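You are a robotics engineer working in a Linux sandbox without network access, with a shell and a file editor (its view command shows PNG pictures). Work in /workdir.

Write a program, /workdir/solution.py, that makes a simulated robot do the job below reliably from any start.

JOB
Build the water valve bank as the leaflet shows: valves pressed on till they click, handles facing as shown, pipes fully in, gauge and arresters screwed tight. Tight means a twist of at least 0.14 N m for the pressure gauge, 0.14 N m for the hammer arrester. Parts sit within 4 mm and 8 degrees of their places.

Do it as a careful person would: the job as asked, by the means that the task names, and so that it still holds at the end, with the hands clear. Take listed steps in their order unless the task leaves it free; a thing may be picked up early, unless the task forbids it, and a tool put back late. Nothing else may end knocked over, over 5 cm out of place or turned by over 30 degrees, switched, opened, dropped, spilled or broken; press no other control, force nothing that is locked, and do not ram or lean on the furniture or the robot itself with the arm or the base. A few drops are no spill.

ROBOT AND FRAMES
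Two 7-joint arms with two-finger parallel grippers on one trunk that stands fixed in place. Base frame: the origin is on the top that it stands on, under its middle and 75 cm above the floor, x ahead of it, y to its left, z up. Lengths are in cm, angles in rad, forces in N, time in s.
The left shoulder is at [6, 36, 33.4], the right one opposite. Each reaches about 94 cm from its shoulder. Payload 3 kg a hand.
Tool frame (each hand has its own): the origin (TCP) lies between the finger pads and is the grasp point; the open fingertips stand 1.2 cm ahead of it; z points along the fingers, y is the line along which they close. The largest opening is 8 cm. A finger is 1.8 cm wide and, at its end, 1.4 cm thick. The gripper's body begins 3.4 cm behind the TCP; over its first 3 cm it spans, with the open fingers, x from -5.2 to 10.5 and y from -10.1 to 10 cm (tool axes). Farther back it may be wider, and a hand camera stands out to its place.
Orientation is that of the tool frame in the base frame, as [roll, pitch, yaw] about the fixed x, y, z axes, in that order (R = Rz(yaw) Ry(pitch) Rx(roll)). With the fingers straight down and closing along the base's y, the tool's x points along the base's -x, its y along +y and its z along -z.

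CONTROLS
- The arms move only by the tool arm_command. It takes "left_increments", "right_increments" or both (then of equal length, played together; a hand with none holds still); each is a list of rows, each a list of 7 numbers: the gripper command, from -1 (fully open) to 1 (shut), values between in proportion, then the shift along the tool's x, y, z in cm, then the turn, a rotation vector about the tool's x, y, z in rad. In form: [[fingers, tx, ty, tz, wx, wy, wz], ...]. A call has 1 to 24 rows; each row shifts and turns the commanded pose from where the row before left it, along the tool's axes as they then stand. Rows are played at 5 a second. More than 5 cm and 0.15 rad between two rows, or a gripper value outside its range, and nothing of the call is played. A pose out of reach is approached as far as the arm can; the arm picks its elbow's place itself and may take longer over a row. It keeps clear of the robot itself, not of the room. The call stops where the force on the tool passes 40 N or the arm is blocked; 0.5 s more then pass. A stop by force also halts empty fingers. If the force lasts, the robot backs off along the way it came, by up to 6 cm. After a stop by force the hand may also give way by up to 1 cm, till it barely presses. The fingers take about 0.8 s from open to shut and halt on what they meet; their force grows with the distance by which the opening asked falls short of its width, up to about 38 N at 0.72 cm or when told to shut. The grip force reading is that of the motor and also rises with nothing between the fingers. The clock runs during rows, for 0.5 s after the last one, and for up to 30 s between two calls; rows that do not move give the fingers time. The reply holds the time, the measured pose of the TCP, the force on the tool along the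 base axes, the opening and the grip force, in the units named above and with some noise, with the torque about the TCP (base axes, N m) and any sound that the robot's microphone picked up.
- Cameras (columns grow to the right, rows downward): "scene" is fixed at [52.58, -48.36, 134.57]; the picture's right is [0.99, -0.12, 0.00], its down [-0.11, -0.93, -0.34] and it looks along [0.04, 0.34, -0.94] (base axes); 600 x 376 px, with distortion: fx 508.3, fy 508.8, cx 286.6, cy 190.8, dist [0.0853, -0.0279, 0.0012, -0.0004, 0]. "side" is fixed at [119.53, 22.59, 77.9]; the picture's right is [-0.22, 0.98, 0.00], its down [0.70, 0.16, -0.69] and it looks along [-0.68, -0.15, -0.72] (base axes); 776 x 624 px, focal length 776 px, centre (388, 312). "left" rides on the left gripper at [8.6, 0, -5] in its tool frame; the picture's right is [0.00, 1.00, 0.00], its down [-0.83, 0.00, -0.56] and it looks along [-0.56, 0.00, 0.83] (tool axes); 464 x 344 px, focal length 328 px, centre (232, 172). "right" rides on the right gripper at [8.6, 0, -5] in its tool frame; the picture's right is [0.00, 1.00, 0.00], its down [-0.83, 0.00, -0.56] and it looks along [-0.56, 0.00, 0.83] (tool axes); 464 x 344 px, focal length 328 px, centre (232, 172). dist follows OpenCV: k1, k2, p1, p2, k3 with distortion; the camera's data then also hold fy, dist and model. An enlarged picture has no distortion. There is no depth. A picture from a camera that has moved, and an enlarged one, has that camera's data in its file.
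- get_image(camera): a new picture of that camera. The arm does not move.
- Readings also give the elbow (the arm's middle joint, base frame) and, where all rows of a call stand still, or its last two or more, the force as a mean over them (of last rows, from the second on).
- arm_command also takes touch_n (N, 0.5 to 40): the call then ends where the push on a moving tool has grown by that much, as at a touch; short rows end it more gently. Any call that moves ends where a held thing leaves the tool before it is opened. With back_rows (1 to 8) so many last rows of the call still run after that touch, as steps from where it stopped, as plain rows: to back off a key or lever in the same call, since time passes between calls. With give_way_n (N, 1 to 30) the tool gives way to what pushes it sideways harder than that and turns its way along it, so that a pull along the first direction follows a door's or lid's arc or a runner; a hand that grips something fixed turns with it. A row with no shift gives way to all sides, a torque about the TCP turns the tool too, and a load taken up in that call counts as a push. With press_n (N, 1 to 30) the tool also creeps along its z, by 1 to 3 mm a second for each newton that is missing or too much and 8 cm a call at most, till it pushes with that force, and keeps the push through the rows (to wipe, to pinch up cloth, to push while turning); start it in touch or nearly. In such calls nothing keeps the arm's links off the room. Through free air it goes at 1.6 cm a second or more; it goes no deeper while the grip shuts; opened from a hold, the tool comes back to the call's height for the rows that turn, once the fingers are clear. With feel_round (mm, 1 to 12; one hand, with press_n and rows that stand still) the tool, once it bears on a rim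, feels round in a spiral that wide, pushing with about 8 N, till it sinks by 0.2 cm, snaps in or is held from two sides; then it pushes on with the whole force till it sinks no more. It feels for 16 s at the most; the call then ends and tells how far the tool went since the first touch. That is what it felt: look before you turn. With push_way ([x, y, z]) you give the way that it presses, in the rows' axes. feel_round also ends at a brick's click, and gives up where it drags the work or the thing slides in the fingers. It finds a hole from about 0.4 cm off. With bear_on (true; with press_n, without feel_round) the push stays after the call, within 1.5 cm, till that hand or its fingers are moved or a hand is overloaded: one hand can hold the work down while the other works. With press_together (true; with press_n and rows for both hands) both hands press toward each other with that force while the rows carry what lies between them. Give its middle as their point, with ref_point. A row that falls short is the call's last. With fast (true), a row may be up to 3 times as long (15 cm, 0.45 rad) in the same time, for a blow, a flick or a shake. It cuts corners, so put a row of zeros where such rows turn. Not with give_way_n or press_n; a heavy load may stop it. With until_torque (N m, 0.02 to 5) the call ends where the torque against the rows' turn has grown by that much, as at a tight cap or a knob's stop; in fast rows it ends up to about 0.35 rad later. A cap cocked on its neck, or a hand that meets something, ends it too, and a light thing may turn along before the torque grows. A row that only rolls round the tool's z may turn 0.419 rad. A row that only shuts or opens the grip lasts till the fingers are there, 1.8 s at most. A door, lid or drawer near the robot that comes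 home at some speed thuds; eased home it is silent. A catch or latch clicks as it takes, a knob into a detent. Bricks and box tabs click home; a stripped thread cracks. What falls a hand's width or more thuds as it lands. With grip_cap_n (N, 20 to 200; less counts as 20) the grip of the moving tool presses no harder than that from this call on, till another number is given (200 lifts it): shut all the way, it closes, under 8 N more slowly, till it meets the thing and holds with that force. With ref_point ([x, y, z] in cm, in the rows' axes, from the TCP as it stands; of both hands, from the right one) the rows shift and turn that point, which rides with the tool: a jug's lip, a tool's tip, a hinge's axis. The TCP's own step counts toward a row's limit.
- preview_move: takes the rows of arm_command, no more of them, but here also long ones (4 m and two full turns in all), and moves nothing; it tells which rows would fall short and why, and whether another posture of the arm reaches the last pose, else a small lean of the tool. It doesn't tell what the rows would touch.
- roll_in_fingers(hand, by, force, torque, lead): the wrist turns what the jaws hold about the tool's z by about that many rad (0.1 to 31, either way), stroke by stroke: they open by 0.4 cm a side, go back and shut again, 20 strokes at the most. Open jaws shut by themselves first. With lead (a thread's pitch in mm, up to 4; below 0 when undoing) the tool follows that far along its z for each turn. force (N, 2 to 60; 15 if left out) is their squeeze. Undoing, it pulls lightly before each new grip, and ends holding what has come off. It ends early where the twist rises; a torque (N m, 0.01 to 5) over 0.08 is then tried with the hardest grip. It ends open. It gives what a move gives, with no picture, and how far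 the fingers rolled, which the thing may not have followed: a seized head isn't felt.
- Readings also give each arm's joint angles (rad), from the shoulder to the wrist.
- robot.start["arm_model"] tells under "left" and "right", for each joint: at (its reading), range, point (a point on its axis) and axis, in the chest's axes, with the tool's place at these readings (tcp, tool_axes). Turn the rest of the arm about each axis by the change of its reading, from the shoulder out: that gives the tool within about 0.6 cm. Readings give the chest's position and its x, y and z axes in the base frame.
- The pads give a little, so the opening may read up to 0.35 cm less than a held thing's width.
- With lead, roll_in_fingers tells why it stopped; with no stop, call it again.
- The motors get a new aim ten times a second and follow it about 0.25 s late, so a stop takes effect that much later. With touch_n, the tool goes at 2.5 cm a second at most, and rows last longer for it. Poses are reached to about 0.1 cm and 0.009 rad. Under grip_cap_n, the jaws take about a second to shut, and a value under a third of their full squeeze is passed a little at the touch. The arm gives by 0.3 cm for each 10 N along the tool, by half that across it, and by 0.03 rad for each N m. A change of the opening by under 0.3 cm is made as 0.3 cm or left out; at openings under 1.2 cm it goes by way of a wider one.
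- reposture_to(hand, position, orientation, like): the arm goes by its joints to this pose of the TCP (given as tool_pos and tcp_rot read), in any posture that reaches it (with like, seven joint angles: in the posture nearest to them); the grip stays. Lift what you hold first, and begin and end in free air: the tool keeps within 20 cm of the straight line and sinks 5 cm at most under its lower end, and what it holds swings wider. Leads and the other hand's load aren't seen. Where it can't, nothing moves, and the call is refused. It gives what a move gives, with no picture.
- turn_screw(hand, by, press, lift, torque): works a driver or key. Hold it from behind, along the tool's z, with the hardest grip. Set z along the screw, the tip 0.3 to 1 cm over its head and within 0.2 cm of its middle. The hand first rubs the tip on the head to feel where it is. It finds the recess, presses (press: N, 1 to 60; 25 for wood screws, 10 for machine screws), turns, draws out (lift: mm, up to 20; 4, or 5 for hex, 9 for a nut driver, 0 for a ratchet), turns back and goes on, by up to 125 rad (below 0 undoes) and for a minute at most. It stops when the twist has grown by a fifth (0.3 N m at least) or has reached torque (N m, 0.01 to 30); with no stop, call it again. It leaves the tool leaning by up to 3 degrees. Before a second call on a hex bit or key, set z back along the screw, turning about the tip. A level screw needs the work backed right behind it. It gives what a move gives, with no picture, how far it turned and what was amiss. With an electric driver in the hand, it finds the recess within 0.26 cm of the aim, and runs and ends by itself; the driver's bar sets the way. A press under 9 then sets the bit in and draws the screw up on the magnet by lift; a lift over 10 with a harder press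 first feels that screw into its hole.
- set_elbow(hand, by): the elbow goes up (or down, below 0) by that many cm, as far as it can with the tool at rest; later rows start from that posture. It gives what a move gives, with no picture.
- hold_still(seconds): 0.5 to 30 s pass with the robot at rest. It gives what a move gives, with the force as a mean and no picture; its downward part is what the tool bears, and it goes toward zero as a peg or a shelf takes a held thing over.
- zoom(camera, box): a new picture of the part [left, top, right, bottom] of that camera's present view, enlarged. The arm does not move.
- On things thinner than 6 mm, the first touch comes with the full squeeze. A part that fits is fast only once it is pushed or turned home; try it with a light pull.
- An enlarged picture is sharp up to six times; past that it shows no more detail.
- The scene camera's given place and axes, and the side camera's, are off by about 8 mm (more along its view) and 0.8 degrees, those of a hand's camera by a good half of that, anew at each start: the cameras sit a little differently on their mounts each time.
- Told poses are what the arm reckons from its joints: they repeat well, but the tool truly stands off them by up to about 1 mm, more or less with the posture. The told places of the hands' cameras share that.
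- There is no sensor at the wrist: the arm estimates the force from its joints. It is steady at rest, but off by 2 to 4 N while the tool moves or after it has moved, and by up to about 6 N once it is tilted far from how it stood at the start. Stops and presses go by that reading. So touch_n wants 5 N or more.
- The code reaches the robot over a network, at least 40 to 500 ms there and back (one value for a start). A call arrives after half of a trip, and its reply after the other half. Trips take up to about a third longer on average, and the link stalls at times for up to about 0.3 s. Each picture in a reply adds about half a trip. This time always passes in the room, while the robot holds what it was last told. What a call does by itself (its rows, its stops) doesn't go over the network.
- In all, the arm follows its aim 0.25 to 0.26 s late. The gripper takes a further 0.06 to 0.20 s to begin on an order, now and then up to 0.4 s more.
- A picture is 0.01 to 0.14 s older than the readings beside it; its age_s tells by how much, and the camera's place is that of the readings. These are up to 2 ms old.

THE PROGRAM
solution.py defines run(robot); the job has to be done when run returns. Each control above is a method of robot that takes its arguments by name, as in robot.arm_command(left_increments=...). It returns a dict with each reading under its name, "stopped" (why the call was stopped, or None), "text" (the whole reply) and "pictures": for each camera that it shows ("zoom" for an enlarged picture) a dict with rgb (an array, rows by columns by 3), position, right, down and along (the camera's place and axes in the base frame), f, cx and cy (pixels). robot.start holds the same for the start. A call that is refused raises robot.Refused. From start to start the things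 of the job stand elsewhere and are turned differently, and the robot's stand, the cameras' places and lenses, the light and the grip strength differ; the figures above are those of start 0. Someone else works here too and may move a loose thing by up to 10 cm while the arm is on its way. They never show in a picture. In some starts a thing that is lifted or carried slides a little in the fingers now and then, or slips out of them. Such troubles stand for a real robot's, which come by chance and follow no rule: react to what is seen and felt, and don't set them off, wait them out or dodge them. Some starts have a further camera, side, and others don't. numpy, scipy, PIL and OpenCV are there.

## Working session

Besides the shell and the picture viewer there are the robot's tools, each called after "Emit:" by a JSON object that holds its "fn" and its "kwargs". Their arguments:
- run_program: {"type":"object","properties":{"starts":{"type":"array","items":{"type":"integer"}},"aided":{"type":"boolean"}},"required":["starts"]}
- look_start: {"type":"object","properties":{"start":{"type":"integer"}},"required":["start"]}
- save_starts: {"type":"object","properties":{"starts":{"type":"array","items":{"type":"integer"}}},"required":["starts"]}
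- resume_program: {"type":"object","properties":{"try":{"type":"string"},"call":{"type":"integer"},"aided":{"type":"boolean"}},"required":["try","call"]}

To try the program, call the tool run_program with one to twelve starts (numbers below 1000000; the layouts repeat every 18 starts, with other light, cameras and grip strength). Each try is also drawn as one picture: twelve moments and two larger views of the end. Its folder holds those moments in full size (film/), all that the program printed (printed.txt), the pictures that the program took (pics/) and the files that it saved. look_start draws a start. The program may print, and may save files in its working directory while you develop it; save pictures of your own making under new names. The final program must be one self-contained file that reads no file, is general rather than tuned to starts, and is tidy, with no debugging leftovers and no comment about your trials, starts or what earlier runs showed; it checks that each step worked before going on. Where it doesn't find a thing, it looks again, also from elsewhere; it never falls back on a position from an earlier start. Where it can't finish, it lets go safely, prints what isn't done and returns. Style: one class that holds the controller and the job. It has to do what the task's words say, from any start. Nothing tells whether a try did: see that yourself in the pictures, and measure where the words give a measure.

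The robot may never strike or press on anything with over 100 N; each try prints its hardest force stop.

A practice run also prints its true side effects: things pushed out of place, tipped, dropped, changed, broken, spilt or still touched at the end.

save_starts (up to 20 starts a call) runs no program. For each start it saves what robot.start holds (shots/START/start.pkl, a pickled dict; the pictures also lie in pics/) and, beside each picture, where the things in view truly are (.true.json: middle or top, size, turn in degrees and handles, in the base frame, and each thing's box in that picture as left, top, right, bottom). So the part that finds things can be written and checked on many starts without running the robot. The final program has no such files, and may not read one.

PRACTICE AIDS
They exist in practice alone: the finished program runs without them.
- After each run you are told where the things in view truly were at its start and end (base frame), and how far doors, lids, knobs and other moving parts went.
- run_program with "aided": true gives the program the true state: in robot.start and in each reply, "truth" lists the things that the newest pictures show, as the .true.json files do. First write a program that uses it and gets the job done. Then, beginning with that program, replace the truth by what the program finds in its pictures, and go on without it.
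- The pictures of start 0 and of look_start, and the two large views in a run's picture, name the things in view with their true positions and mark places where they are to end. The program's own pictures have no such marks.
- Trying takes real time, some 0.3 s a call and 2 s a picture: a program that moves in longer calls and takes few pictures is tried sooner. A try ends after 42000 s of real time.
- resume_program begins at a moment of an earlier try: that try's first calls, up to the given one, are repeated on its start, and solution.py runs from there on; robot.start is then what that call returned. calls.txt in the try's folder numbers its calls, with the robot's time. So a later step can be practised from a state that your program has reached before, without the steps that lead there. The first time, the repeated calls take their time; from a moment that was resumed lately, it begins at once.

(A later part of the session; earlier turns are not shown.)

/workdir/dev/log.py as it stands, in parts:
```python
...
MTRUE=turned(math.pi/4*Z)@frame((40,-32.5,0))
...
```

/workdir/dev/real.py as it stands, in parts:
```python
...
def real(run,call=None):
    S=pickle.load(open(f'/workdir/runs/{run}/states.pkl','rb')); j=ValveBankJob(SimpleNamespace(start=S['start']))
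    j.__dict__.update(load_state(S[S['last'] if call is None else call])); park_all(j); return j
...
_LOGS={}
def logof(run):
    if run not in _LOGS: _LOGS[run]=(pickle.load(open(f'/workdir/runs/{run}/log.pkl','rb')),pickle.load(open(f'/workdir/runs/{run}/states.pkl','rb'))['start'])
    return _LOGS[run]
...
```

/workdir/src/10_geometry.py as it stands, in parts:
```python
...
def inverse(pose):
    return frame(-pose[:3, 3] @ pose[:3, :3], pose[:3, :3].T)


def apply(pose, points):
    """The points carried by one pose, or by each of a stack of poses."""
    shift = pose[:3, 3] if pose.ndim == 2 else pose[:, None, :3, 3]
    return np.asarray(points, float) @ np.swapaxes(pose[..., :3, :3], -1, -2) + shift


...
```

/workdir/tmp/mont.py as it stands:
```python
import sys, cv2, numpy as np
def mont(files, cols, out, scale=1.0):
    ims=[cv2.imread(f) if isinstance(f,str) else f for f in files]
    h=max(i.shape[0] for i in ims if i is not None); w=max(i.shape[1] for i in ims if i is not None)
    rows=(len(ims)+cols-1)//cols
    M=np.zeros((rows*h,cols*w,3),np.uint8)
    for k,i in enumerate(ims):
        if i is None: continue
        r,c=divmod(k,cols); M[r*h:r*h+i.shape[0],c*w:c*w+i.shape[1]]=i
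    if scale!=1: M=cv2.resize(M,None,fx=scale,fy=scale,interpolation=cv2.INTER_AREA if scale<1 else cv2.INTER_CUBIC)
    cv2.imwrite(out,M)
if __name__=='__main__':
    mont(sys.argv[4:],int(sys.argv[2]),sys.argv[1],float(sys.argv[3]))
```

```bash
cd /workdir && cat src/40_arm.py && cat dev/log.py dev/real.py ov.sh pl.sh tr.sh rs.sh; ls runs
```

```text
# ---------------------------------------------------------------- the robot's own shape and joints

HANDS = ("left", "right")
OTHER = dict(zip(HANDS, HANDS[::-1]))
FINGER = [loft((1.2, (-.9, .9), (0, 1.3)), (-1.0, (-.95, .95), (0, 1.45))),
          loft((-1.0, (-.95, .95), (0, 1.45)), (-2.5, (-1.05, 1.05), (0, 2.6)), (-3.6, (-1.05, 1.05), (0, 2.6)))]
PALM = [loft((-3.5, (-2, 2), (-10.1, 10.1)), (-8, (-3.2, 3.2), (-10.4, 10.4)), (-11, (-3.2, 3.2), (-10.4, 10.4))),
        block(PLAIN, (-5.2, -2), (-1.7, 1.7), (-8.7, -5))]
CAMERA_HOUSING = [loft((-4.6, (7.6, 10.5), (-1.6, 1.6)), (-9, (7, 11.4), (-2, 2))),
                  block(PLAIN, (2, 10), (-2, 2), (-11, -7.5))]
FINGER_POINTS = skin(FINGER, 0.5).points
PALM_POINTS = skin(PALM + CAMERA_HOUSING, 1.3).points
CAMERA = frame((8.6, 0, -5), axes_from((-0.56, 0, 0.83), Y))
MAST = rod(PLAIN, 0, 90, 6.5, at=(-1, -2.5, 0))


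def finger_poses(width):
    return frame(width / 2 * Y), turned(math.pi * Z) @ frame(width / 2 * Y)


def hand_bodies(tool, width, housing=True):
    return ([body(FINGER, tool @ pose) for pose in finger_poses(width)]
            + [body(PALM + CAMERA_HOUSING if housing else PALM, tool)])


def finger_points(width):
    return np.vstack([apply(pose, FINGER_POINTS) for pose in finger_poses(width)])


def hand_rooms(tools, widths, obstacles, enough):
    """Clearance of a hand at each of these poses, if it has any; the palm is given a wider berth than the fingers."""
    tools, sides = np.array(tools), np.sign(finger_points(1)[:, 1:2]) * Y
    fingers = finger_points(0) + np.reshape(widths, (-1, 1, 1)) / 2 * sides
    rooms = distances(apply(tools, fingers), obstacles, enough).min(1)
    free = rooms > -0.3
    rooms[free] = np.minimum(rooms[free], distances(apply(tools[free], PALM_POINTS), obstacles, enough + 0.4).min(1) - 0.4)
    return rooms


def hand_room(tools, width, obstacles, enough):
    return hand_rooms(tools, width, obstacles, enough).min()


def grasp_rooms(tools, openings, obstacles):
    """Clearance of a hand that comes in along its fingers to each of these poses, and then lifts."""
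    rooms = hand_rooms(tools, openings, obstacles, 0.7)
    for step, size in ((backed, 2), (backed, 5), (backed, 16), (raised, 3), (raised, 7)):
        if (free := rooms > -0.3).any():
            rooms[free] = np.minimum(rooms[free], hand_rooms(step(tools[free], size), openings[free], obstacles, 0.7))
    return rooms


def looking_at(target, distance, side, lean):
    """The tool pose that shows the target from that distance, with the camera toward the given side."""
    axes = axes_from(-Z, heading(side)) @ rot(lean * Y)
    camera = frame(axes=axes) @ CAMERA
    return frame(target - distance * camera[:3, 2] - camera[:3, 3], axes)


def arm_chain(model, chest):
    """Joint lines, tool pose and link shapes, all as they stand at the model's readings."""
    points, axes = apply(chest, model["point"]), np.array([unit(a) for a in model["axis"]]) @ chest[:3, :3].T
    across, _, along = np.array(model["tool_axes"])
    tool = chest @ frame(model["tcp"], axes_from(along, across))
    shoulder, upper, elbow, wrist = points[1:5]
    back = unit(axes[4] * (axes[4] @ (elbow - wrist)))
    side = axes[5] * np.sign(axes[0, 2])  # the arms are mirror images, and their forearms bulge inward
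    links = {0: [capsule(7.5, shoulder - 7 * axes[1], shoulder + 7 * axes[1])],
             1: [capsule(6.5, 0.3 * shoulder + 0.7 * upper, upper)],
             2: [capsule(6.5, elbow - 6 * axes[3], elbow + 6 * axes[3])],
             4: [capsule(6.5, wrist + 36 * back, wrist + 21 * back),
                 capsule(5, wrist + 21 * back, wrist + 17 * back + 7.5 * side, wrist + 8.5 * side, wrist + 4 * side)],
             5: [capsule(5.5, wrist, *apply(tool, [-25 * Z, -15 * Z]))]}
    cross = np.array([np.cross(axis, -np.eye(3)) for axis in axes])
    low, high = np.array(model["range"]).T
    return SimpleNamespace(at=np.array(model["at"]), low=low, high=high, points=points, axes=axes, cross=cross,
                           tool=tool, links=links, skins={k: skin(shape, 3.0).points for k, shape in links.items() if k},
                           pedestal=rod(PLAIN, 0, shoulder[2] + 5, 9, at=shoulder * (1, 1, 0)))


def link_motions(arm, postures):
    """How each link has moved from where it stood at the model's readings, for a stack of postures."""
    angles = (np.atleast_2d(postures) - arm.at)[..., None, None]
    turns = np.eye(3) + np.sin(angles) * arm.cross + (1 - np.cos(angles)) * (arm.cross @ arm.cross)
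    motions = np.tile(np.eye(4), turns.shape[:2] + (1, 1))
    motions[..., :3, :3] = turns
    motions[..., :3, 3] = arm.points - np.einsum("nkij,kj->nki", turns, arm.points)
    for k in range(1, 7):
        motions[:, k] = motions[:, k - 1] @ motions[:, k]
    return motions


def tool_poses(arm, postures):
    return link_motions(arm, postures)[:, -1] @ arm.tool


def strain(arm, postures):
    """Per joint: grows near the ends of the ranges and as the elbow or the wrist swing aside."""
    share = (2 * postures - arm.low - arm.high) / (arm.high - arm.low)
    return 2 * share ** 10 + np.array([0, 0, 0.25, 0, 0.05, 0, 0]) * postures ** 2


def reaching(arm, goal, seeds, ease=0.0):
    """The postures, found from the seeds, that put the tool at the goal; `ease` relaxes them."""
    postures = np.array(seeds, float, ndmin=2)
    low, high = arm.low + 0.1, arm.high - 0.1
    for step in range(45 if ease else 12):
        motions = link_motions(arm, postures)
        tool, turns = motions[:, -1] @ arm.tool, motions[..., :3, :3]
        axes = np.einsum("nkij,kj->nki", turns, arm.axes)
        levers = tool[:, None, :3, 3] - motions[..., :3, 3] - np.einsum("nkij,kj->nki", turns, arm.points)
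        effect = np.concatenate([np.cross(axes, levers) / 40, axes], 2)
        miss = np.hstack([(goal[:3, 3] - tool[:, :3, 3]) / 40,
                          rotvec(goal[:3, :3] @ tool[:, :3, :3].transpose(0, 2, 1))])
        wish = (strain(arm, postures - 0.01) - strain(arm, postures + 0.01)) / 0.02
        wish = np.clip(wish * ease * (step < 35), -0.15, 0.15)
        rest = miss - np.einsum("nk,nkc->nc", wish, effect)
        normal = effect.transpose(0, 2, 1) @ effect + 1e-4 * np.eye(6)
        change = wish + (effect @ np.linalg.solve(normal, rest[..., None]))[..., 0]
        change *= 0.5 / np.maximum(np.abs(change).max(1, keepdims=True), 0.5)
        postures = np.clip(postures + change, low, high)
    return postures[np.abs(miss).max(1) < 2e-3]


def rows_between(start, end, fingers, stride):
    distance, angle = gap(start, end)
    count = max(1, math.ceil(max(distance / stride, angle / 0.13)))
    poses = [between(start, end, k / count) for k in range(count + 1)]
    steps = [inverse(a) @ b for a, b in zip(poses, poses[1:])]
    return [[fingers, *step[:3, 3].tolist(), *rotvec(step).tolist()] for step in steps]



# ======== dev only
import pickle, time, traceback, io, os
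RESUME=None
MTRUE=turned(math.pi/4*Z)@frame((40,-32.5,0))
def R_(v,n=2): return np.round(np.asarray(v,float),n).tolist()
GLOBALS=[*KINDS,*STEPS,*(k.shape for k in KINDS),MANIFOLD.shape,BOARD,RACK,LEAFLET,BEHIND_BOARD,UNSEEN_PARTS,UNSEEN_TABLE,TABLE]
GID={id(g):k for k,g in enumerate(GLOBALS)}
def dump_state(j):
    b=io.BytesIO(); p=pickle.Pickler(b); p.persistent_id=lambda o: GID.get(id(o))
    d={k:v for k,v in j.__dict__.items() if k not in('robot','arms','stand','fixed_cameras','first_pictures','reading','parked','snags') and not callable(v)}
    p.dump(d); return b.getvalue()
def load_state(data):
    u=pickle.Unpickler(io.BytesIO(data)); u.persistent_load=lambda k: GLOBALS[k]; return u.load()
class Spy:
    def __init__(s,r): s.r=r; s.start=r.start; s.Refused=r.Refused; s.log=[]; s.stack=[]; s.st=dict(r.start); s.truth=r.start.get('truth'); s.n=0; s.states={}; s.fails=[]; s.seen=[]
    def __getattr__(s,name):
        def f(**kw):
            try: rep=getattr(s.r,name)(**kw)
            except s.r.Refused as e:
                print('   REFUSED',s.n,name,kw.get('hand'),R_(kw.get('position',0),0),str(e)[:150]); raise
            s.n+=1
            s.st.update({k:v for k,v in rep.items() if k!='pictures'})
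            h=kw.get('hand') or ('left' if 'left_increments' in kw else 'right')
            if name in('zoom','get_image'):
                if 'heard' in rep['text']: print('    .',s.n,'in picture',[l for l in rep['text'].split('\n') if 'heard' in l])
                s.truth=rep.get('truth'); j=s.job; pic=dict(list(rep['pictures'].values())[0])
                pic['rgb']=cv2.imencode('.jpg',np.asarray(pic['rgb'],np.uint8),[cv2.IMWRITE_JPEG_QUALITY,98,cv2.IMWRITE_JPEG_SAMPLING_FACTOR,cv2.IMWRITE_JPEG_SAMPLING_FACTOR_444])[1]
                s.log.append(dict(cam=kw['camera'],tag='/'.join(s.stack[1:]),n=s.n,step=len(j.mounted),pic=pic,truth=rep.get('truth'),st={k:v for k,v in s.st.items() if k.startswith(('left_','right_','time'))},state=dump_state(j),
                    mounts={k:m.pose for k,m in j.mounts.items()},mounted=[p.seat.name for p in j.mounted],taken={k:v.taken for k,v in j.held.items()},bank=j.bank.pose,board=j.board.pose,leaflet=j.leaflet.pose,loose=[(p.kind.name,p.pose) for p in j.loose],held={k:(v.part.kind.name,v.grip) for k,v in j.held.items()}))
            elif name!='preview_move':
                extra=[l for l in rep['text'].split('\n') if not l.startswith(('left_','right_','time','chest','truth','stops so far')) and l.strip() and 'joints allow' not in l]
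                opts={k:v for k,v in kw.items() if k in('touch_n','press_n','feel_round','until_torque','by')}
                d=np.abs(np.array(rep[h+'_joint angles'])-kw['like']).max() if 'like' in kw else 0
                if extra or d>.3 or 'press_n' in kw or 'by' in kw or s.stack[-1]=='screw_tight' and len(kw.get(h+'_increments',()))==3:
                    print(f"    . {s.n} t{rep['time']:.0f} {s.stack[-1]} {name[:4]} {h[0]} {opts} p{R_(rep[h+'_tool_pos'])} F{rep[h+'_force']} Tz{rep[h+'_wrist_torque'][2]} w{rep[h+'_width']}",f'dq{d:.1f}'*int(d>.3),[e[:150] for e in extra])
            return rep
        return f
def near_truth(spy,c,name):
    ts=[t for t in spy.truth or [] if name.split()[-1] in t['name'] and (name.split()[0] in t['name'])]
    return min(ts,key=lambda t:np.linalg.norm(np.subtract(t['centre'],c)),default=None)
def centre_of(p): return apply(p.pose,p.kind.middle+(.7*X if p.kind.handle else 0))
def err(spy,p):
    t=near_truth(spy,centre_of(p),p.kind.name)
    return '' if t is None else f"err{R_(centre_of(p)-t['centre'])} y{t['yaw']} t{t['tilt']}/{math.degrees(math.acos(np.clip(p.pose[2,2],-1,1))):.0f}"
def inM(p): return R_(apply(inverse(MTRUE),p),1)
LASTFIT=[0]; FITS=[]
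_fit=fit
def fit(*a,**k):
    LASTFIT[0]=_fit(*a,**k); FITS.append(LASTFIT[0]); return LASTFIT[0]
_wwu=wrong_way_up
def wrong_way_up(*a):
    r=_wwu(*a)
    if r: print('   REVERSED by seams')
    return r
def spied(robot):
    spy=Spy(robot)
    if RESUME:
        saved=pickle.load(open(f'/workdir/runs/{RESUME[0]}/states.pkl','rb')); now=robot.start; spy.start=saved['start']; spy.n=RESUME[1]
    j=ValveBankJob(spy); spy.job=j; cpu={}
    if RESUME:
        j.__dict__.update(load_state(saved[RESUME[1]])); j.reading.update(now); [t.__dict__.setdefault('doubts',0) for t in j.mounted]
    spy.states['start']=dict(spy.start)
    def wrap(name):
        f=getattr(j,name)
        def g(*a,**k):
            spy.stack.append(name); t=time.process_time(); nf=len(FITS)
            if name=='mount': print(f"== {a[0].name} call {spy.n} t{spy.st['time']} cpu {time.process_time():.0f}")
            if name in('mount','inspect') or name=='survey' and not j.held: spy.states[spy.n]=dump_state(j)
            try: r=f(*a,**k)
            except RuntimeError as e:
                if not hasattr(e,'told'):
                    e.told=1; print('   !!',spy.n,'/'.join(spy.stack[2:]),e,'fit',round(LASTFIT[0],2)); spy.fails.append((len(j.mounted),str(e)))
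                    if spy.fails.count(spy.fails[-1])>=4 or len(spy.fails)>16: raise ValueError('dev abort')
                raise
            finally: spy.stack.pop(); cpu[name]=cpu.get(name,0)+time.process_time()-t
            if name=='calibrate': d=inverse(MTRUE)@j.bank.pose; print('  bank',R_(d[:3,3]),R_(rotvec(d)[2],4),{k:R_(m.pose[:3,3]) if k in HANDS else bool(m.aligned) for k,m in j.mounts.items()},'leaflet',R_((inverse(MTRUE)@j.leaflet.pose)[:2,3],1),j.leaflet.shape is LEAFLET)
            if name=='survey': print('  survey',spy.n,'missing',[k.name for k in j.missing()],[(p.kind.name[:1]+p.kind.name.split()[-1][:1],inM(middle_of(p)),R_(p.match)) for p in j.loose if getattr(p,'match',1)<.75],f'{time.process_time()-t:.0f}s')
            if name=='plan_pick': print('  plan',r and (r.hand,r.part.kind.name,inM(middle_of(r.part)),'use',r.grasp.use,'w',r.grasp.width,round(r.opening,2),'lean',R_(angle_between(r.tool[:3,2],-Z)),'cost',R_(r.cost)),f'{time.process_time()-t:.1f}s')
            if name=='plan_meeting': print('  meeting',r and (inM(r.offer[:3,3]),R_(r.cost),R_(r.grasp.cost)),f'{time.process_time()-t:.1f}s')
            if name=='glance': print('  glance',spy.n,r,err(spy,a[1]),'loose',len(j.loose),'of',sum(j.needed(k) for k in KINDS))
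            if name=='check_hold': h=j.held[a[0]]; print(f"  hold {spy.n} {spy.stack[-1]} m{R_(FITS[nf:])}{' SLID' if h.taken is h.grip else ''} w{j.width(a[0])} tcp{R_(inverse(h.grip)[:3,3])} ax{R_(h.grip[:3,2],3)}",err(spy,h.part))
            if name in('draw_off','turn_over'): print('   !! note',spy.n,name,r)
            if name=='pick' and not r: p=a[0]; tl=p.part.pose@p.flip@p.grasp.pose@p.skew; print('  abort',spy.n,R_(gap(tl,p.tool)),'room',R_(grasp_rooms(tl[None],np.array([p.opening]),j.things())[0]),R_(tl[:3,3]-p.tool[:3,3]))
            if name=='put_down': print('  put',inM(middle_of(j.loose[-1])),R_(j.loose[-1].pose[2,2]))
            if name=='follow_bank': spy.bankfit=R_(FITS[nf:])
            if name=='aim': d=inverse(MTRUE)@j.bank.pose; print(f"   aim m{spy.bankfit} part-seat",R_(j.held[a[0]].part.pose[:3,3]-(r@j.held[a[0]].grip)[:3,3]),'bank',R_(d[:2,3]),R_(np.degrees(rotvec(d)[2]),1),'spin',R_(rotvec(r[:3,:3]@j.tool(a[0])[:3,:3].T),3))
            if name=='check_seat' and spy.stack[-1]!='inspect': d=inverse(a[1].seat.pose)@a[1].place; print(f"  offset {spy.n} {a[1].seat.name} m{spy.bankfit} {LASTFIT[0]:.2f} z{r[0]:.2f} spin{R_(np.degrees(rotvec(d)[2]),1)}",err(spy,a[1]))
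            if name=='check_seat' and spy.stack[-1]=='inspect': spy.seen=spy.seen+[f"{a[1].kind.name[0]}{a[1].kind.name.split()[-1][0]}{LASTFIT[0]:.2f}/{r[0]:.1f}/{math.degrees(r[1]):.0f}"]
            if name=='inspect': print('  inspect',spy.n,' '.join(spy.seen),'DUE' if not all(t.right for t in j.mounted) else ''); spy.seen=[]
            return r
        setattr(j,name,g)
    for n in 'work mount calibrate survey plan_pick plan_meeting glance check_hold aim check_seat follow_bank grip_again pick hand_over put_down set_on secure screw_tight press_home recover fetch travel peer find_bank align_fixed_cameras withdraw placing inspect retire pull_out turn_over draw_off'.split():
        if hasattr(j,n): wrap(n)
    return spy,j,cpu
def run(robot):
    import sys
    spy,j,cpu=spied(robot); out=sys.stdout; sys.stdout=open('trace.txt','w',buffering=1)
    try:
        if RESUME: spy.stack.append('work'); j.begin=lambda:None
        j.work()
    except Exception: traceback.print_exc(file=sys.stdout)
    finally:
        sys.stdout.close(); sys.stdout=out; L=open('trace.txt').read().split('\n')
        print('troubles',sum('!!' in l for l in L),[l[6:110] for l in L if '!!' in l][:3]); print(L[-2][:150])
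        pickle.dump(spy.log,open('log.pkl','wb')); pickle.dump(spy.states,open('states.pkl','wb')); print('cpu',round(time.process_time()),{k:round(v) for k,v in cpu.items() if v>40 and k not in('work','mount','fetch')})
import sys,os,glob,pickle,time
os.environ['OMP_NUM_THREADS']='1'
exec(''.join(open(f).read() for f in sorted(glob.glob('/workdir/src/*.py')))); exec(open('/workdir/dev/log.py').read())
def toolof(st,h): return frame(st[h+"_tool_pos"],Rotation.from_euler("xyz",st[h+"_tcp_rot"]).as_matrix())
def park_all(j):
    for h in HANDS:
        set_pose(j,h,PARKING[h]); j.parked[h]=j.link_bodies(h,j.joints(h))
def set_pose(j,h,pose,q=None):
    if q is None: q=j.posture_for(h,[pose],[])[0]
    j.reading[h+'_joint angles']=q; j.reading[h+'_tool_pos']=pose[:3,3]; j.reading[h+'_tcp_rot']=Rotation.from_matrix(pose[:3,:3]).as_euler('xyz')
def real(run,call=None):
    S=pickle.load(open(f'/workdir/runs/{run}/states.pkl','rb')); j=ValveBankJob(SimpleNamespace(start=S['start']))
    j.__dict__.update(load_state(S[S['last'] if call is None else call])); park_all(j); return j
def draw(j,res,n,s=6):
    im=np.full((46*s,96*s,3),235,np.uint8); P=lambda p:(np.array([(p[...,0]+50)*s,(28-p[...,1])*s]).T*16).astype(np.int32)
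    col={RED:(0,0,200),BLUE:(200,60,0),DARK:(60,60,60),BRASS:(0,170,200),COPPER:(40,100,190),WOOD:(150,190,215),PLAIN:(200,200,200),WHITE:(255,255,255),STEEL:(170,170,170),BEVEL:(170,170,170)}
    for b in [j.leaflet,j.stand,j.board,j.bank,j.rack]+j.loose+j.mounted:
        for pc in sorted(b.shape,key=lambda pc:pc.corners[:,2].max()):
            c=tuple(int(x*.8) for x in col[pc.tone]) if b is j.rack else col[pc.tone]
            cv2.fillConvexPoly(im,cv2.convexHull(P(apply(inverse(MTRUE)@b.pose,pc.corners))),c,cv2.LINE_AA,4)
    for p,t in res:
        q=P(apply(inverse(MTRUE),middle_of(p)))//16; cv2.putText(im,t,(q[0]-20,q[1]-12),0,.42,(255,255,255),3); cv2.putText(im,t,(q[0]-20,q[1]-12),0,.42,(0,110,0),1)
    cv2.putText(im,str(n),(500,25),0,.8,(0,0,0),2); return im
R20=sorted(os.path.basename(p) for p in glob.glob('/workdir/runs/020_start*'))
sys.path.insert(0,'/workdir/tmp')
from mont import mont
np.set_printoptions(precision=3,suppress=True,linewidth=170)
_LOGS={}
def logof(run):
    if run not in _LOGS: _LOGS[run]=(pickle.load(open(f'/workdir/runs/{run}/log.pkl','rb')),pickle.load(open(f'/workdir/runs/{run}/states.pkl','rb'))['start'])
    return _LOGS[run]
_J={}
def at(run,n):
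    """job as it stood just after picture n was taken, and that view"""
    L,start=logof(run); e=next(e for e in L if e['n']==n)
    if run not in _J: _J[run]=ValveBankJob(SimpleNamespace(start=start))
    j=_J[run]; j.__dict__.update(load_state(e['state'])); j.reading.update(e['st']); j.e=e
    pic=dict(e['pic']); pic['rgb']=cv2.imdecode(pic['rgb'],1)
    for h,hold in j.held.items(): hold.part.pose=j.tool(h)@hold.grip
    j.call=lambda *a,**k: {'pictures':{e['cam']:pic,'zoom':pic}}
    return j,j.look(e['cam'])
def overlay(view,bodies,k=2,others=(),cols=((0,255,0),(0,255,255),(255,0,255))):
    im=cv2.resize(np.clip(view.rgb,0,255).astype(np.uint8)[:,:,::-1].copy(),None,fx=k,fy=k,interpolation=cv2.INTER_CUBIC)
    for i,b in enumerate(bodies):
        e=expected_edges(view,b,list(others))
        if e is None: continue
        for p in project(view,apply(b.pose,e.points)):
            cv2.circle(im,(int(((p[0]+.5)*k-.5)*16),int(((p[1]+.5)*k-.5)*16)),int(6*k),cols[i%len(cols)],-1,cv2.LINE_AA,4)
    return im
def quality(view,bodies,others=(),k=2,span=.15,crop=None):
    im=cv2.resize(np.clip(view.rgb,0,255).astype(np.uint8)[:,:,::-1].copy(),None,fx=k,fy=k,interpolation=cv2.INTER_CUBIC); P=[]
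    for b in bodies:
        e=expected_edges(view,b,without(list(bodies)+list(others),b))
        if e is None: continue
        sc=scale_at(view,apply(b.pose,e.points.mean(0))); f,tr,cl=measured_edges(view,b,e,int(np.clip(span*sc,2,40)))
        for p,a,t,c in zip(project(view,apply(b.pose,e.points)),f,tr,cl):
            if t>0: P.append(p); cv2.circle(im,(int(((p[0]+.5)*k-.5)*16),int(((p[1]+.5)*k-.5)*16)),int(6*k),(255,0,255) if c<.3 else (0,255,0) if abs(a)<1+.05*sc else (0,255,255),-1,cv2.LINE_AA,4)
    if crop and P:
        c=(np.min(P,0)+np.max(P,0))/2*k; im=cv2.getRectSubPix(im,crop,(float(c[0]),float(c[1])))
    return im
def loadjob(f):
    """views of a job log, as the job had them"""
    L=pickle.load(open(f,'rb')); V=[]
    for e in L:
        if e['pic']['rgb'].ndim<3: e['pic']['rgb']=cv2.imdecode(e['pic']['rgb'],1)
    st0=pickle.load(open('/workdir/shots/4/start.pkl','rb')); j=ValveBankJob(SimpleNamespace(start=st0))
    for e in L:
        sc=[j.stand,body(RACK,e.get('board',e['bank']))]
        for h in HANDS:
            sc+=hand_bodies(toolof(e['st'],h),e['st'][h+'_width'],h!=e['cam'])
            if h!=e['cam']: sc+=j.link_bodies(h,np.array(e['st'][h+'_joint angles']))
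        v=view_of(e['pic'],body([],e['mounts'][e['cam']],gain=np.float32(1)),sc); v.__dict__.update({k:e[k] for k in e if k not in('pic','mounts')})
        v.fix=[body(MANIFOLD.shape,e['bank']),body(BOARD,e.get('board',e['bank'])),body(LEAFLET,e['leaflet'])]; V.append(v)
    return V
def bgr(v): return np.clip(v.rgb,0,255).astype(np.uint8)[:,:,::-1].copy()
NAMED={k.name:k for k in KINDS}
#!/bin/bash
# ov.sh RUN...: overview of troubles
cd /workdir; for r in "$@"; do echo "#### $r"; grep -E "!!|leant|DUE|in picture|REFUSED|thud|survey" runs/$r/trace.txt | grep -v "peer/travel the left arm cannot\|survey [0-9]* missing \[\] \[\]" | sed -e 's/^ *//' -e 's/ \. \([0-9]*\) t[0-9]* \([a-z_]*\) .*heard/ \1 \2 heard/' -e 's/^\. \([0-9]*\) t[0-9]* \([a-z_]*\) .*heard: thud.*/\1 thud/' -e 's/; the commanded pose is now the measured one//' -e 's/did not [a-z ]* (stopped.*held thing left the tool)/SLIP/' -e 's/is not in the \([a-z]*\) hand as it should be/NOTHELD \1/' -e "s/'//g" -e 's/, /,/g' -e 's/ fit [0-9.]*$//' -e 's/gg0[^ ]* aa[^ ]* aa[^ ]*//' | cut -c1-${W:-170}; done
#!/bin/bash
# pl.sh RUN from to: plans, aborts, puts
cd /workdir; W=400 ./tr.sh $1 $2 $3 | grep -E "^==|plan|abort|put |meeting|REVERSED|!!|hold .* pick" | sed -e 's/np.float64//' -e 's/ cpu.*//' -e 's/ err.*//' -e 's/ m\[[^]]*\]//' -e 's/valve/v/' | cut -c1-${W:-120}
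#!/bin/bash
# tr.sh run [from-call] [to-call]: compact trace
awk -v a=${2:-0} -v b=${3:-99999} '{n=""; if($1=="."||$1=="!!"||$1=="hold"||$1=="glance"||$1=="offset"||$1=="survey"||$1=="REFUSED")n=$2; if(n!="")c=n+0; if(c>=a&&c<=b)print}' /workdir/runs/$1/trace.txt | sed -e 's/stopped in row \([0-9]*\) ([a-z]* hand): the force on the tool changed by as much.*/TOUCH row \1/' -e 's/the [a-z]* tool went since the first touch/went/' -e 's/, /,/g' -e 's/it sank and bears again.*/SANK/' -e "s/'//g" | cut -c1-${W:-210}
#!/bin/bash
# rs.sh RUN CALL: dev build that resumes
cd /workdir; sed "s/^RESUME=None/RESUME=('$1',$2)/" dev/log.py > tmp/log_rs.py; ./mk.sh tmp/log_rs.py
002_start0
003_start4
004_start4
005_start4
006_start0
007_start0
008_start0
009_start0
010_start4
011_start100
012_start112
012_start114
012_start116
012_start117
012_start119
012_start120
012_start122
012_start125
013_start4
014_start0
014_start100
015_start0
015_start100
016_start100
017_start0
019_start0
019_start100
020_start181
020_start182
020_start183
020_start185
020_start186
020_start187
020_start189
020_start190
020_start191
020_start193
020_start194
020_start197
021_start0
021_start100
021_start186
021_start189
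022_start186
023_start199
023_start201
023_start203
023_start205
023_start208
023_start211
024_start199
024_start201
024_start203
024_start205
024_start208
024_start211
025_start199
026_start199
027_start199
028_start216
028_start218
028_start220
028_start222
028_start224
028_start225
028_start227
028_start228
028_start230
028_start231
028_start232
028_start233
029_start216
029_start218
029_start222
029_start225
029_start227
029_start228
029_start231
029_start233
030_start234
030_start239
031_start240
031_start242
031_start243
031_start244
031_start246
031_start247
031_start249
031_start250
031_start251
031_start253
031_start254
031_start256
```

```bash
cd /workdir && cat tmp/q3.py; cat tmp/p1.py; W=130 ./ov.sh 031_start240 031_start250 031_start251 031_start254 031_start253
```

```text
exec(open('/workdir/dev/real.py').read())
for run in sorted(os.path.basename(p) for a in sys.argv[1:] for p in glob.glob(f'/workdir/runs/{a}*')):
    L,_=logof(run); last={}
    for e in L:
        for t in e['truth'] or []:
            if 'valve' in t['name'] and abs(t['centre'][2]-9.7)<.45:
                p=apply(inverse(MTRUE),t['centre']); key=str(int(round((p[0]+13.55)/5.52))+1)+('R' if p[1]>0 else 'B'); y=(t['yaw']-45+90)%180-90
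                if key not in last or abs(y-last[key][-1][1])>1 or abs(t['centre'][2]-last[key][-1][2])>.05: last.setdefault(key,[]).append((e['n'],int(y),t['centre'][2]))
    print(run,last); _LOGS.clear()
exec(open('/workdir/dev/real.py').read())
def lc(j,pl):
    way=[backed(pl.tool,16),backed(pl.tool,7),pl.tool]; q=[j.posture_for(pl.hand,way,j.things())[0]]
    for p in [between(way[0],way[2],s) for s in np.linspace(.1,1,10)]:
        r=reaching(j.arms[pl.hand],p,q[-1])
        if not len(r): return '(IK)'
        q.append(r[0])
    c=clearance(j.link_points(pl.hand,np.array(q)),[j.leaflet],4.5); return f'({c:.1f})' if c<4.5 else ''
for run in R20[int(sys.argv[1])::2]:
    j=real(run); res=[]; n=int(run[-3:])%18; t0=time.time()
    j.loose=[p for p in j.loose if p.kind not in (GAUGE,ARRESTER)]
    for p in [p for p in j.loose if p.kind.handle]:
        t=''
        for built in(0,1):
            j.mounted=[body(s.kind.shape,j.bank.pose@s.pose,kind=s.kind,seat=s) for s in STEPS[:10]] if built else []
            pl=j.plan_pick([p]); t+=('/' if built else '')+(f'{pl.hand[0]}{"MPS"[pl.grasp.use]}{pl.cost:.0f}{lc(j,pl)}' if pl else 'X')
        res.append((p,t))
    j.mounted=[]
    print(n,[(apply(inverse(MTRUE),middle_of(p))[:2].round().astype(int).tolist(),t) for p,t in res],round(time.time()-t0),flush=True); cv2.imwrite(f'/workdir/tmp/lay{n}.png',draw(j,res,n))
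#### 031_start240
survey 111 missing [blue valve] [(bv,[-22.6,1.7,3.9],0.65)] 158s
inspect 661  rv0.79/0.0/2 rv0.80/0.0/0 rv0.75/0.0/1 bv0.84/0.2/18 bv0.83/0.1/0 bv0.84/0.1/1 bv0.86/0.0/1 DUE
inspect 779  rv0.80/0.0/2 rv0.83/0.0/16 rv0.76/0.0/1 bv0.81/0.0/0 bv0.84/0.1/0 bv0.83/0.1/1 bv0.87/0.0/1 rp0.94/0.0/0 rp0.96/-0.2/
!! note 791 draw_off True
!! note 808 draw_off True
!! note 825 draw_off True
#### 031_start250
survey 87 missing [] [(bv,[-22.5,1.3,3.9],0.75)] 68s
REFUSED 249 reposture_to right [32.0,-12.0,30.0] it found no way there; nothing moved
250 thud
!! 250 fetch/hand_over/travel the right arm SLIP
survey 277 missing [blue valve] [(bv,[-36.9,-10.0,2.3],0.75),(bv,[-22.5,1.3,3.9],0.65)] 21s
!! 468 fetch/pick/travel the left arm cannot reach there
survey 490 missing [] [(bv,[-36.8,-10.0,2.3],0.74)] 6s
REFUSED 542 reposture_to left [21.0,-19.0,18.0] it found no way there; nothing moved
!! 639 set_on the blue valve cannot be seated the way it is held
survey 671 missing [] [(bv,[-22.0,11.5,3.9],0.75)] 5s
inspect 944  rv0.91/0.0/0 rv0.87/0.0/2 rv0.90/0.0/3 bv0.88/0.0/0 bv0.90/0.1/1 bv0.87/0.1/1 bv0.85/0.0/17 rp0.88/0.7/0 rp0.99/0.6/0
!! note 956 draw_off True
!! note 973 draw_off True
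inspect 1076  rv0.91/0.0/0 rv0.84/0.0/1 rv0.87/0.0/1 bv0.87/0.0/0 bv0.90/0.1/0 bv0.88/0.1/1 bv0.87/0.0/2 rp0.87/0.7/0 rp0.99/1.1/0
#### 031_start251
!! 369 fetch no red valve could be taken
survey 394 missing [] [(bv,[-31.2,16.3,2.1],0.73)] 11s
!! 460 fetch/pick/check_hold the red valve NOTHELD left
survey 486 missing [] [(bv,[-31.2,16.3,2.1],0.74)] 15s
REFUSED 744 reposture_to left [39.0,-6.0,35.0] it found no way there; nothing moved
REFUSED 745 reposture_to left [39.0,-6.0,20.0] it found no way there; nothing moved
908 thud
!! 908 fetch/put_down the left hand SLIP
!! 1052 fetch no blue valve could be taken
1214 thud
!! 1215 fetch/pick/check_hold the blue valve NOTHELD left
!! 1269 set_on the blue valve cannot be seated the way it is held
survey 1301 missing [] [(bv,[-22.1,12.2,3.9],0.71)] 4s
inspect 1338  rv0.85/0.2/18 rv0.89/0.0/1 rv0.84/0.0/0 bv0.85/0.2/16 bv0.88/0.0/0 bv0.90/0.2/15 bv0.91/0.1/0 DUE
inspect 1361  rv0.85/0.0/0 rv0.89/0.0/0 rv0.84/0.0/0 bv0.86/0.2/16 bv0.88/0.0/0 bv0.91/0.2/16 bv0.91/0.1/0 DUE
#### 031_start254
survey 66 missing [] [(bv,[-41.2,-1.7,2.1],0.75)] 46s
inspect 556  rv0.83/0.0/0 rv0.86/0.2/17 rv0.85/0.0/2 bv0.86/0.0/2 bv0.87/0.0/0 bv0.91/0.0/2 bv0.91/0.0/1 DUE
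inspect 580  rv0.83/0.0/0 rv0.87/0.0/1 rv0.83/0.0/2 bv0.86/0.0/2 bv0.89/0.2/15 bv0.89/0.0/2 bv0.92/0.0/1 DUE
inspect 698  rv0.85/0.0/0 rv0.91/0.0/2 rv0.89/0.0/14 bv0.87/0.0/2 bv0.89/0.0/0 bv0.90/0.1/2 bv0.92/0.0/1 rp0.80/0.6/0 rp0.91/-0.1/
!! note 710 draw_off True
!! note 726 draw_off True
#### 031_start253
462 thud
!! 463 fetch/pick/check_hold the blue valve NOTHELD right
survey 489 missing [] [(bv,[-22.8,5.0,2.4],0.71)] 21s
503 thud
!! 503 fetch/put_down/travel the left arm SLIP
survey 529 missing [] [(bv,[-22.5,4.9,2.4],0.71)] 11s
!! 611 fetch/put_down the right hand SLIP
REFUSED 651 reposture_to right [30.0,-18.0,18.0] it found no way there; nothing moved
!! note 686 draw_off True
!! note 701 turn_over right
!! note 718 draw_off True
!! note 733 turn_over left
!! note 750 draw_off True
!! note 765 turn_over right
!! 777  the blue valve does not click either way up
!! note 817 draw_off True
!! note 832 turn_over left
!! note 850 draw_off True
!! note 865 turn_over right
!! note 882 draw_off True
!! note 897 turn_over left
!! 909  the blue valve does not click either way up
inspect 959  rv0.87/0.0/0 rv0.85/0.2/17 rv0.87/0.1/0 bv0.81/0.2/17 bv0.88/0.1/1 bv0.89/0.1/2 bv0.89/0.0/0 DUE
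inspect 982  rv0.88/0.1/0 rv0.87/0.0/2 rv0.85/0.1/0 bv0.81/0.2/17 bv0.87/0.1/0 bv0.89/0.1/2 bv0.89/0.0/0 DUE
```

View /workdir/start0/pics/000_side.png

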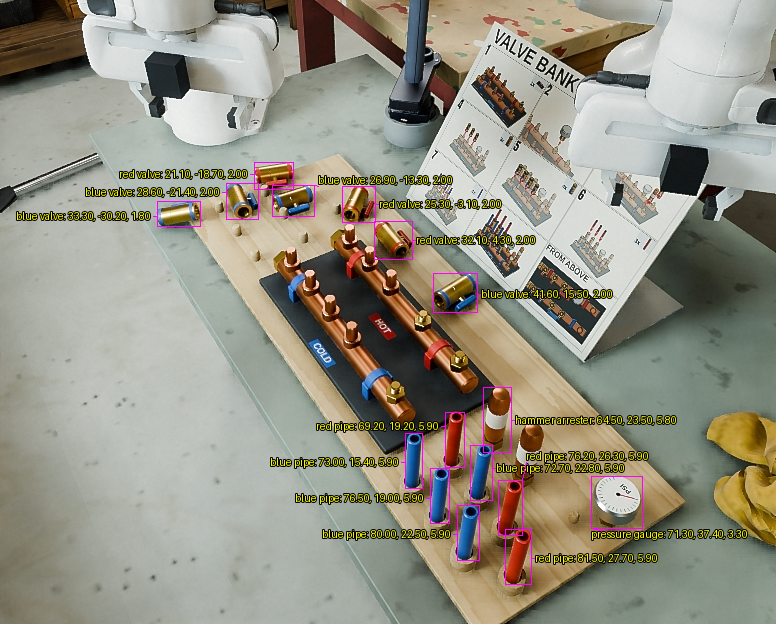

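```bash
cd /workdir && python3 tmp/q3.py 031_start24 031_start25 2>&1 | sed -e 's/, /,/g' | cut -c1-700
```

```text
031_start240 {'1R': [(255,-1,9.5)],'2R': [(324,0,9.5),(714,-15,9.7),(738,-15,9.5),(846,1,9.5)],'3R': [(398,-1,9.5)],'1B': [(434,0,9.5),(563,-18,9.7),(672,-17,9.5),(674,1,9.5)],'2B': [(509,0,9.5)],'3B': [(556,-1,9.5)],'4B': [(648,0,9.5)]}
031_start242 {'1R': [(193,0,9.5)],'2R': [(258,0,9.5)],'3R': [(345,-1,9.5),(996,-14,9.6)],'1B': [(398,-6,9.5),(421,0,9.5)],'2B': [(465,0,9.5)]}
031_start243 {'1R': [(212,-1,9.5)],'2R': [(257,0,9.5)],'3R': [(363,0,9.5)],'1B': [(457,-3,9.9),(465,-4,10.0),(467,-1,10.0),(487,-1,9.5)],'2B': [(531,-1,9.5)],'3B': [(634,-2,9.5)]}
031_start244 {'1R': [(277,-3,9.5)],'2R': [(345,-1,9.5)],'3R': [(414,-1,9.5),(583,-15,9.7),(700,-15,9.5),(702,0,9.5)],'1B': [(469,-2,9.5)],'2B': [(517,0,9.5),(838,-17,9.7),(861,-16,9.5),(996,0,9.5)],'3B': [(583,-2,9.5)],'4B': [(676,-1,9.5)]}
031_start246 {'1R': [(209,-3,9.5),(214,-1,9.5)],'2R': [(259,-3,9.6),(263,-3,9.5),(265,-1,9.5)],'3R': [(339,-2,9.5)],'1B': [(393,-2,9.5)],'2B': [(611,0,9.5)],'3B': [(660,0,9.5)],'4B': [(707,0,9.5)]}
031_start247 {'1R': [(193,0,9.6),(199,1,9.5)],'2R': [(262,-6,9.5),(283,0,9.5)],'3R': [(388,0,9.5)],'1B': [(442,-1,9.5)],'2B': [(489,-2,9.5)],'3B': [(535,0,9.5)],'4B': [(583,-2,9.5)]}
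031_start249 {'1R': [(255,-1,9.5),(358,-15,9.7),(453,-13,9.5),(455,0,9.5),(569,-15,9.7)],'2R': [(354,-1,9.5)],'3R': [(428,-1,9.6),(432,0,9.5)],'1B': [(569,0,9.5)],'2B': [(616,0,9.5)],'3B': [(669,0,9.5)]}
031_start250 {'1R': [(230,1,9.5)],'2R': [(335,-1,9.5)],'3R': [(423,-2,9.5)],'1B': [(459,0,9.5)],'2B': [(529,2,9.5)],'3B': [(581,-1,9.5)],'4B': [(694,0,9.5),(874,-17,9.7),(931,-16,9.5),(996,-1,9.5)]}
031_start251 {'1R': [(246,0,9.5),(673,-17,9.7),(1349,-16,9.5),(1351,0,9.5)],'2R': [(530,1,9.5)],'3R': [(596,0,9.5)],'1B': [(651,0,9.5),(1152,-16,9.7),(1372,-15,9.5),(1374,1,9.5)],'2B': [(699,0,9.5)],'3B': [(773,-1,9.5),(1327,-17,9.7),(1390,-16,9.5),(1392,0,9.5)],'4B': [(1324,0,9.5)]}
031_start253 {'1R': [(211,0,9.5)],'2R': [(257,0,9.5),(686,-18,9.7),(970,-16,9.5),(972,-2,9.5)],'3R': [(306,-1,9.6),(324,0,9.5)],'1B': [(395,-2,9.5),(914,-18,9.7),(993,-16,9.5),(995,-1,9.5)],'2B': [(444,0,9.5)],'3B': [(590,-2,9.5)],'4B': [(679,-1,9.9),(713,1,9.5),(745,0,9.9),(777,1,9.5),(844,1,9.9),(877,1,9.5),(909,0,9.9),(949,0,9.5)]}
031_start254 {'1R': [(211,0,9.5)],'2R': [(256,-1,9.5),(428,-17,9.7),(567,-16,9.5),(569,-1,9.5)],'3R': [(324,-2,9.5),(656,-15,9.7),(685,-15,9.5),(748,-1,9.5)],'1B': [(378,-2,9.5)],'2B': [(425,0,9.5),(567,-16,9.7),(591,-15,9.5),(593,0,9.5)],'3B': [(473,-2,9.5)],'4B': [(542,-1,9.5)]}
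031_start256 {'1R': [(214,0,9.5)],'2R': [(265,-2,9.5)],'3R': [(472,1,9.5)],'1B': [(525,0,9.5)],'2B': [(571,-4,9.9),(579,-8,9.8),(583,-2,9.8)]}
```

```bash
cd /workdir && cat > tmp/q4.py <<'E'
exec(open('/workdir/dev/real.py').read())
for run in sorted(os.path.basename(p) for a in sys.argv[1:] for p in glob.glob(f'/workdir/runs/{a}*')):
    L,_=logof(run); last={}
    for e in L:
        for t in e['truth'] or []:
            if 'valve' in t['name'] and abs(t['centre'][2]-9.7)<.45:
                p=apply(inverse(MTRUE),t['centre']); key=str(int(round((p[0]+13.55)/5.52))+1)+('R' if p[1]>0 else 'B'); y=(t['yaw']-45+90)%180-90
                if key in last and y<-12 and last[key][1]>-8:
                    print(run[-3:],key,'ok',last[key][0],last[key][2],f't{last[key][3]:.0f}','->',e['n'],e['tag'],f"t{e['st']['time']:.0f}",t['centre'][2],t['tilt'],'mounted',len(e['mounted']))
                last[key]=(e['n'],y,e['tag'],e['st']['time'])
    _LOGS.clear()
E
python3 tmp/q4.py 031_start24 031_start25 029 028 030 2>&1 | sed -e 's/mount\///g' | cut -c1-200
```

```text
231 2R ok 364 set_on/aim/check_hold t932 -> 367 secure/press_home/aim/check_hold t937 9.7 2 mounted 6
240 1B ok 559 secure/press_home/aim/check_hold t1375 -> 563 secure t1380 9.7 2 mounted 9
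240 2R ok 709 set_on/aim/check_hold t1661 -> 714 secure t1670 9.7 2 mounted 11
242 3R ok 990 fetch/pick t2114 -> 996 fetch/pick/check_hold t2123 9.6 3 mounted 8
244 3R ok 579 set_on/aim/check_hold t1373 -> 583 set_on/aim/check_hold t1379 9.7 3 mounted 8
244 2B ok 833 set_on/aim/check_hold t1823 -> 838 secure t1831 9.7 2 mounted 14
249 1R ok 354 set_on/aim/check_hold t998 -> 358 secure/press_home/aim/check_hold t1006 9.7 2 mounted 5
249 1R ok 565 set_on/aim/check_hold t1448 -> 569 set_on/aim/check_hold t1454 9.7 3 mounted 6
250 4B ok 866 set_on/aim/check_hold t1928 -> 874 secure t1943 9.7 2 mounted 15
251 1R ok 667 fetch/pick t1724 -> 673 fetch/pick/check_hold t1735 9.7 2 mounted 7
251 1B ok 1143 fetch/pick/check_hold t2767 -> 1152 fetch/pick t2792 9.7 2 mounted 9
251 3B ok 1324 set_on/aim/check_hold t3162 -> 1327 secure/press_home/aim/check_hold t3168 9.7 3 mounted 10
253 2R ok 679 set_on/aim/check_hold t1622 -> 686 draw_off/check_hold t1636 9.7 2 mounted 9
253 1B ok 909 set_on/aim/check_hold t2066 -> 914 survey t2077 9.7 2 mounted 10
254 2R ok 425 set_on/aim/check_hold t972 -> 428 secure/press_home/aim/check_hold t977 9.7 2 mounted 8
254 2B ok 560 grip_again t1204 -> 567 secure/press_home/aim/check_hold t1217 9.7 2 mounted 10
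254 3R ok 652 set_on/aim/check_hold t1341 -> 656 set_on/aim/check_hold t1347 9.7 3 mounted 11
```

```bash
cd /workdir && for a in "240 559 563" "240 709 714" "242 990 996" "244 579 583" "249 354 358" "249 565 569" "251 667 673" "251 1143 1152" "254 425 428" "254 652 656"; do set -- $a; echo "--- $a"; W=170 ./tr.sh 031_start$1 $2 $3 | grep -v "^   aim\|plan" | sed -e 's/ err.*//' ; done
```

```text
--- 240 559 563
  hold 559 aim m[0.97] w2.58 tcp[-0.01,0.11,5.24] ax[-0.04,-0.02,-0.999]
  offset 563 blue valve at port 3 m[0.85] 0.94 z0.05 spin-1.0
== blue valve at port 4 call 564 t1382.3 cpu 317
--- 240 709 714
  hold 709 aim m[0.72,0.7,0.67,0.67,0.47] w1.5 tcp[0.24,-0.01,7.62] ax[0.003,0.01,-1.0]
    . 710 t1665 press_home arm_ l {press_n: 30} p[38.5,-0.98,17.79] F[-0.7,3.4,29.1] Tz-0.09 w1.5  []
    . 711 t1667 press_home arm_ l {press_n: 5} p[38.44,-0.91,17.78] F[1.7,-0.3,5.0] Tz-0.02 w1.5  []
  offset 714 red pipe at port 1 m[0.78,0.79] 0.98 z0.13 spin-0.0
== red pipe at port 2 call 715 t1672.4 cpu 366
--- 242 990 996
  glance 990 True
  hold 996 pick m[0.92,0.92,0.92,0.92,0.92] w6.01 tcp[0.03,0.32,2.99] ax[0.0,-1.0,0.0]
--- 244 579 583
  hold 579 aim m[0.93] w2.56 tcp[-0.11,0.09,5.4] ax[-0.018,-0.026,-0.999]
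    . 581 t1377 set_on arm_ r {touch_n: 6} p[52.76,0.49,13.04] F[-4.9,1.7,-0.9] Tz0.13 w2.56  ["TOUCH row 8
    . 582 t1379 set_on arm_ r {press_n: 24} p[52.85,0.57,11.88] F[-11.7,-4.1,21.3] Tz0.32 w2.56  [heard: snap]
  hold 583 aim m[0.93] w2.56 tcp[-0.08,0.09,5.36] ax[-0.025,-0.025,-0.999]
--- 249 354 358
  hold 354 aim m[0.82,0.87,0.85,0.22,0.22] w2.55 tcp[-0.05,0.05,5.54] ax[-0.016,-0.007,-1.0]
    . 355 t1001 press_home arm_ r {press_n: 30} p[42.23,3.03,11.97] F[-10.0,-8.6,29.7] Tz0.3 w2.56  []
    . 356 t1004 press_home arm_ r {press_n: 30} p[42.23,3.04,11.97] F[-10.1,-8.4,30.3] Tz0.32 w2.56  []
    . 357 t1006 press_home arm_ r {press_n: 5} p[42.23,3.03,11.97] F[-2.7,-0.1,4.9] Tz0.32 w2.55  []
  hold 358 aim m[0.87,0.87,0.88,0.19,0.18] w2.55 tcp[-0.04,0.05,5.5] ax[-0.02,-0.009,-1.0]
--- 249 565 569
  hold 565 aim m[0.95] w2.58 tcp[-0.02,0.03,5.31] ax[-0.009,-0.002,-1.0]
    . 567 t1452 set_on arm_ r {touch_n: 6} p[44.99,-7.41,12.9] F[0.3,0.2,-1.7] Tz0.26 w2.58  ["TOUCH row 8
    . 568 t1454 set_on arm_ r {press_n: 24} p[45.01,-7.39,11.85] F[-4.6,-6.0,20.6] Tz0.21 w2.58  [heard: snap]
  hold 569 aim m[0.98] w2.58 tcp[-0.03,0.03,5.31] ax[-0.012,-0.003,-1.0]
--- 251 667 673
  glance 667 True
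  hold 673 pick m[0.71,0.73,0.86,0.08,0.06] SLID w4.09 tcp[0.64,0.62,1.67] ax[-0.966,-0.023,0.258]
  meeting ([-16.4,0.6,20.0],-0.03,0.0) 4.6s
--- 251 1143 1152
  hold 1143 pick m[0.94] w6.01 tcp[-0.13,-0.38,2.89] ax[-0.001,-1.0,-0.001]
    . 1146 t2780 put_down arm_ l {touch_n: 6} p[59.11,31.55,2.68] F[-0.5,-0.3,-0.9] Tz-0.11 w6.01  ["TOUCH row 13
  put [24.0,13.1,2.3] -0.0
  glance 1152 True
--- 254 425 428
  hold 425 aim m[0.98] w2.7 tcp[-0.18,0.11,5.26] ax[-0.04,-0.004,-0.999]
    . 426 t975 press_home arm_ r {press_n: 30} p[48.87,-3.3,11.82] F[-10.6,-4.2,28.7] Tz-0.14 w2.7  []
    . 427 t977 press_home arm_ r {press_n: 5} p[48.87,-3.31,11.82] F[-2.2,1.6,5.7] Tz-0.2 w2.7  []
  hold 428 aim m[0.96] w2.7 tcp[-0.17,0.14,5.26] ax[-0.043,-0.005,-0.999]
--- 254 652 656
  hold 652 aim m[0.94] w1.5 tcp[0.03,-0.05,7.61] ax[-0.006,-0.005,-1.0]
    . 655 t1347 set_on arm_ l {press_n: 24} p[42.44,2.77,17.76] F[-5.4,4.3,23.3] Tz-0.01 w1.5  []
  hold 656 aim m[0.86] w1.5 tcp[0.06,0.0,7.57] ax[0.003,0.003,-1.0]
```

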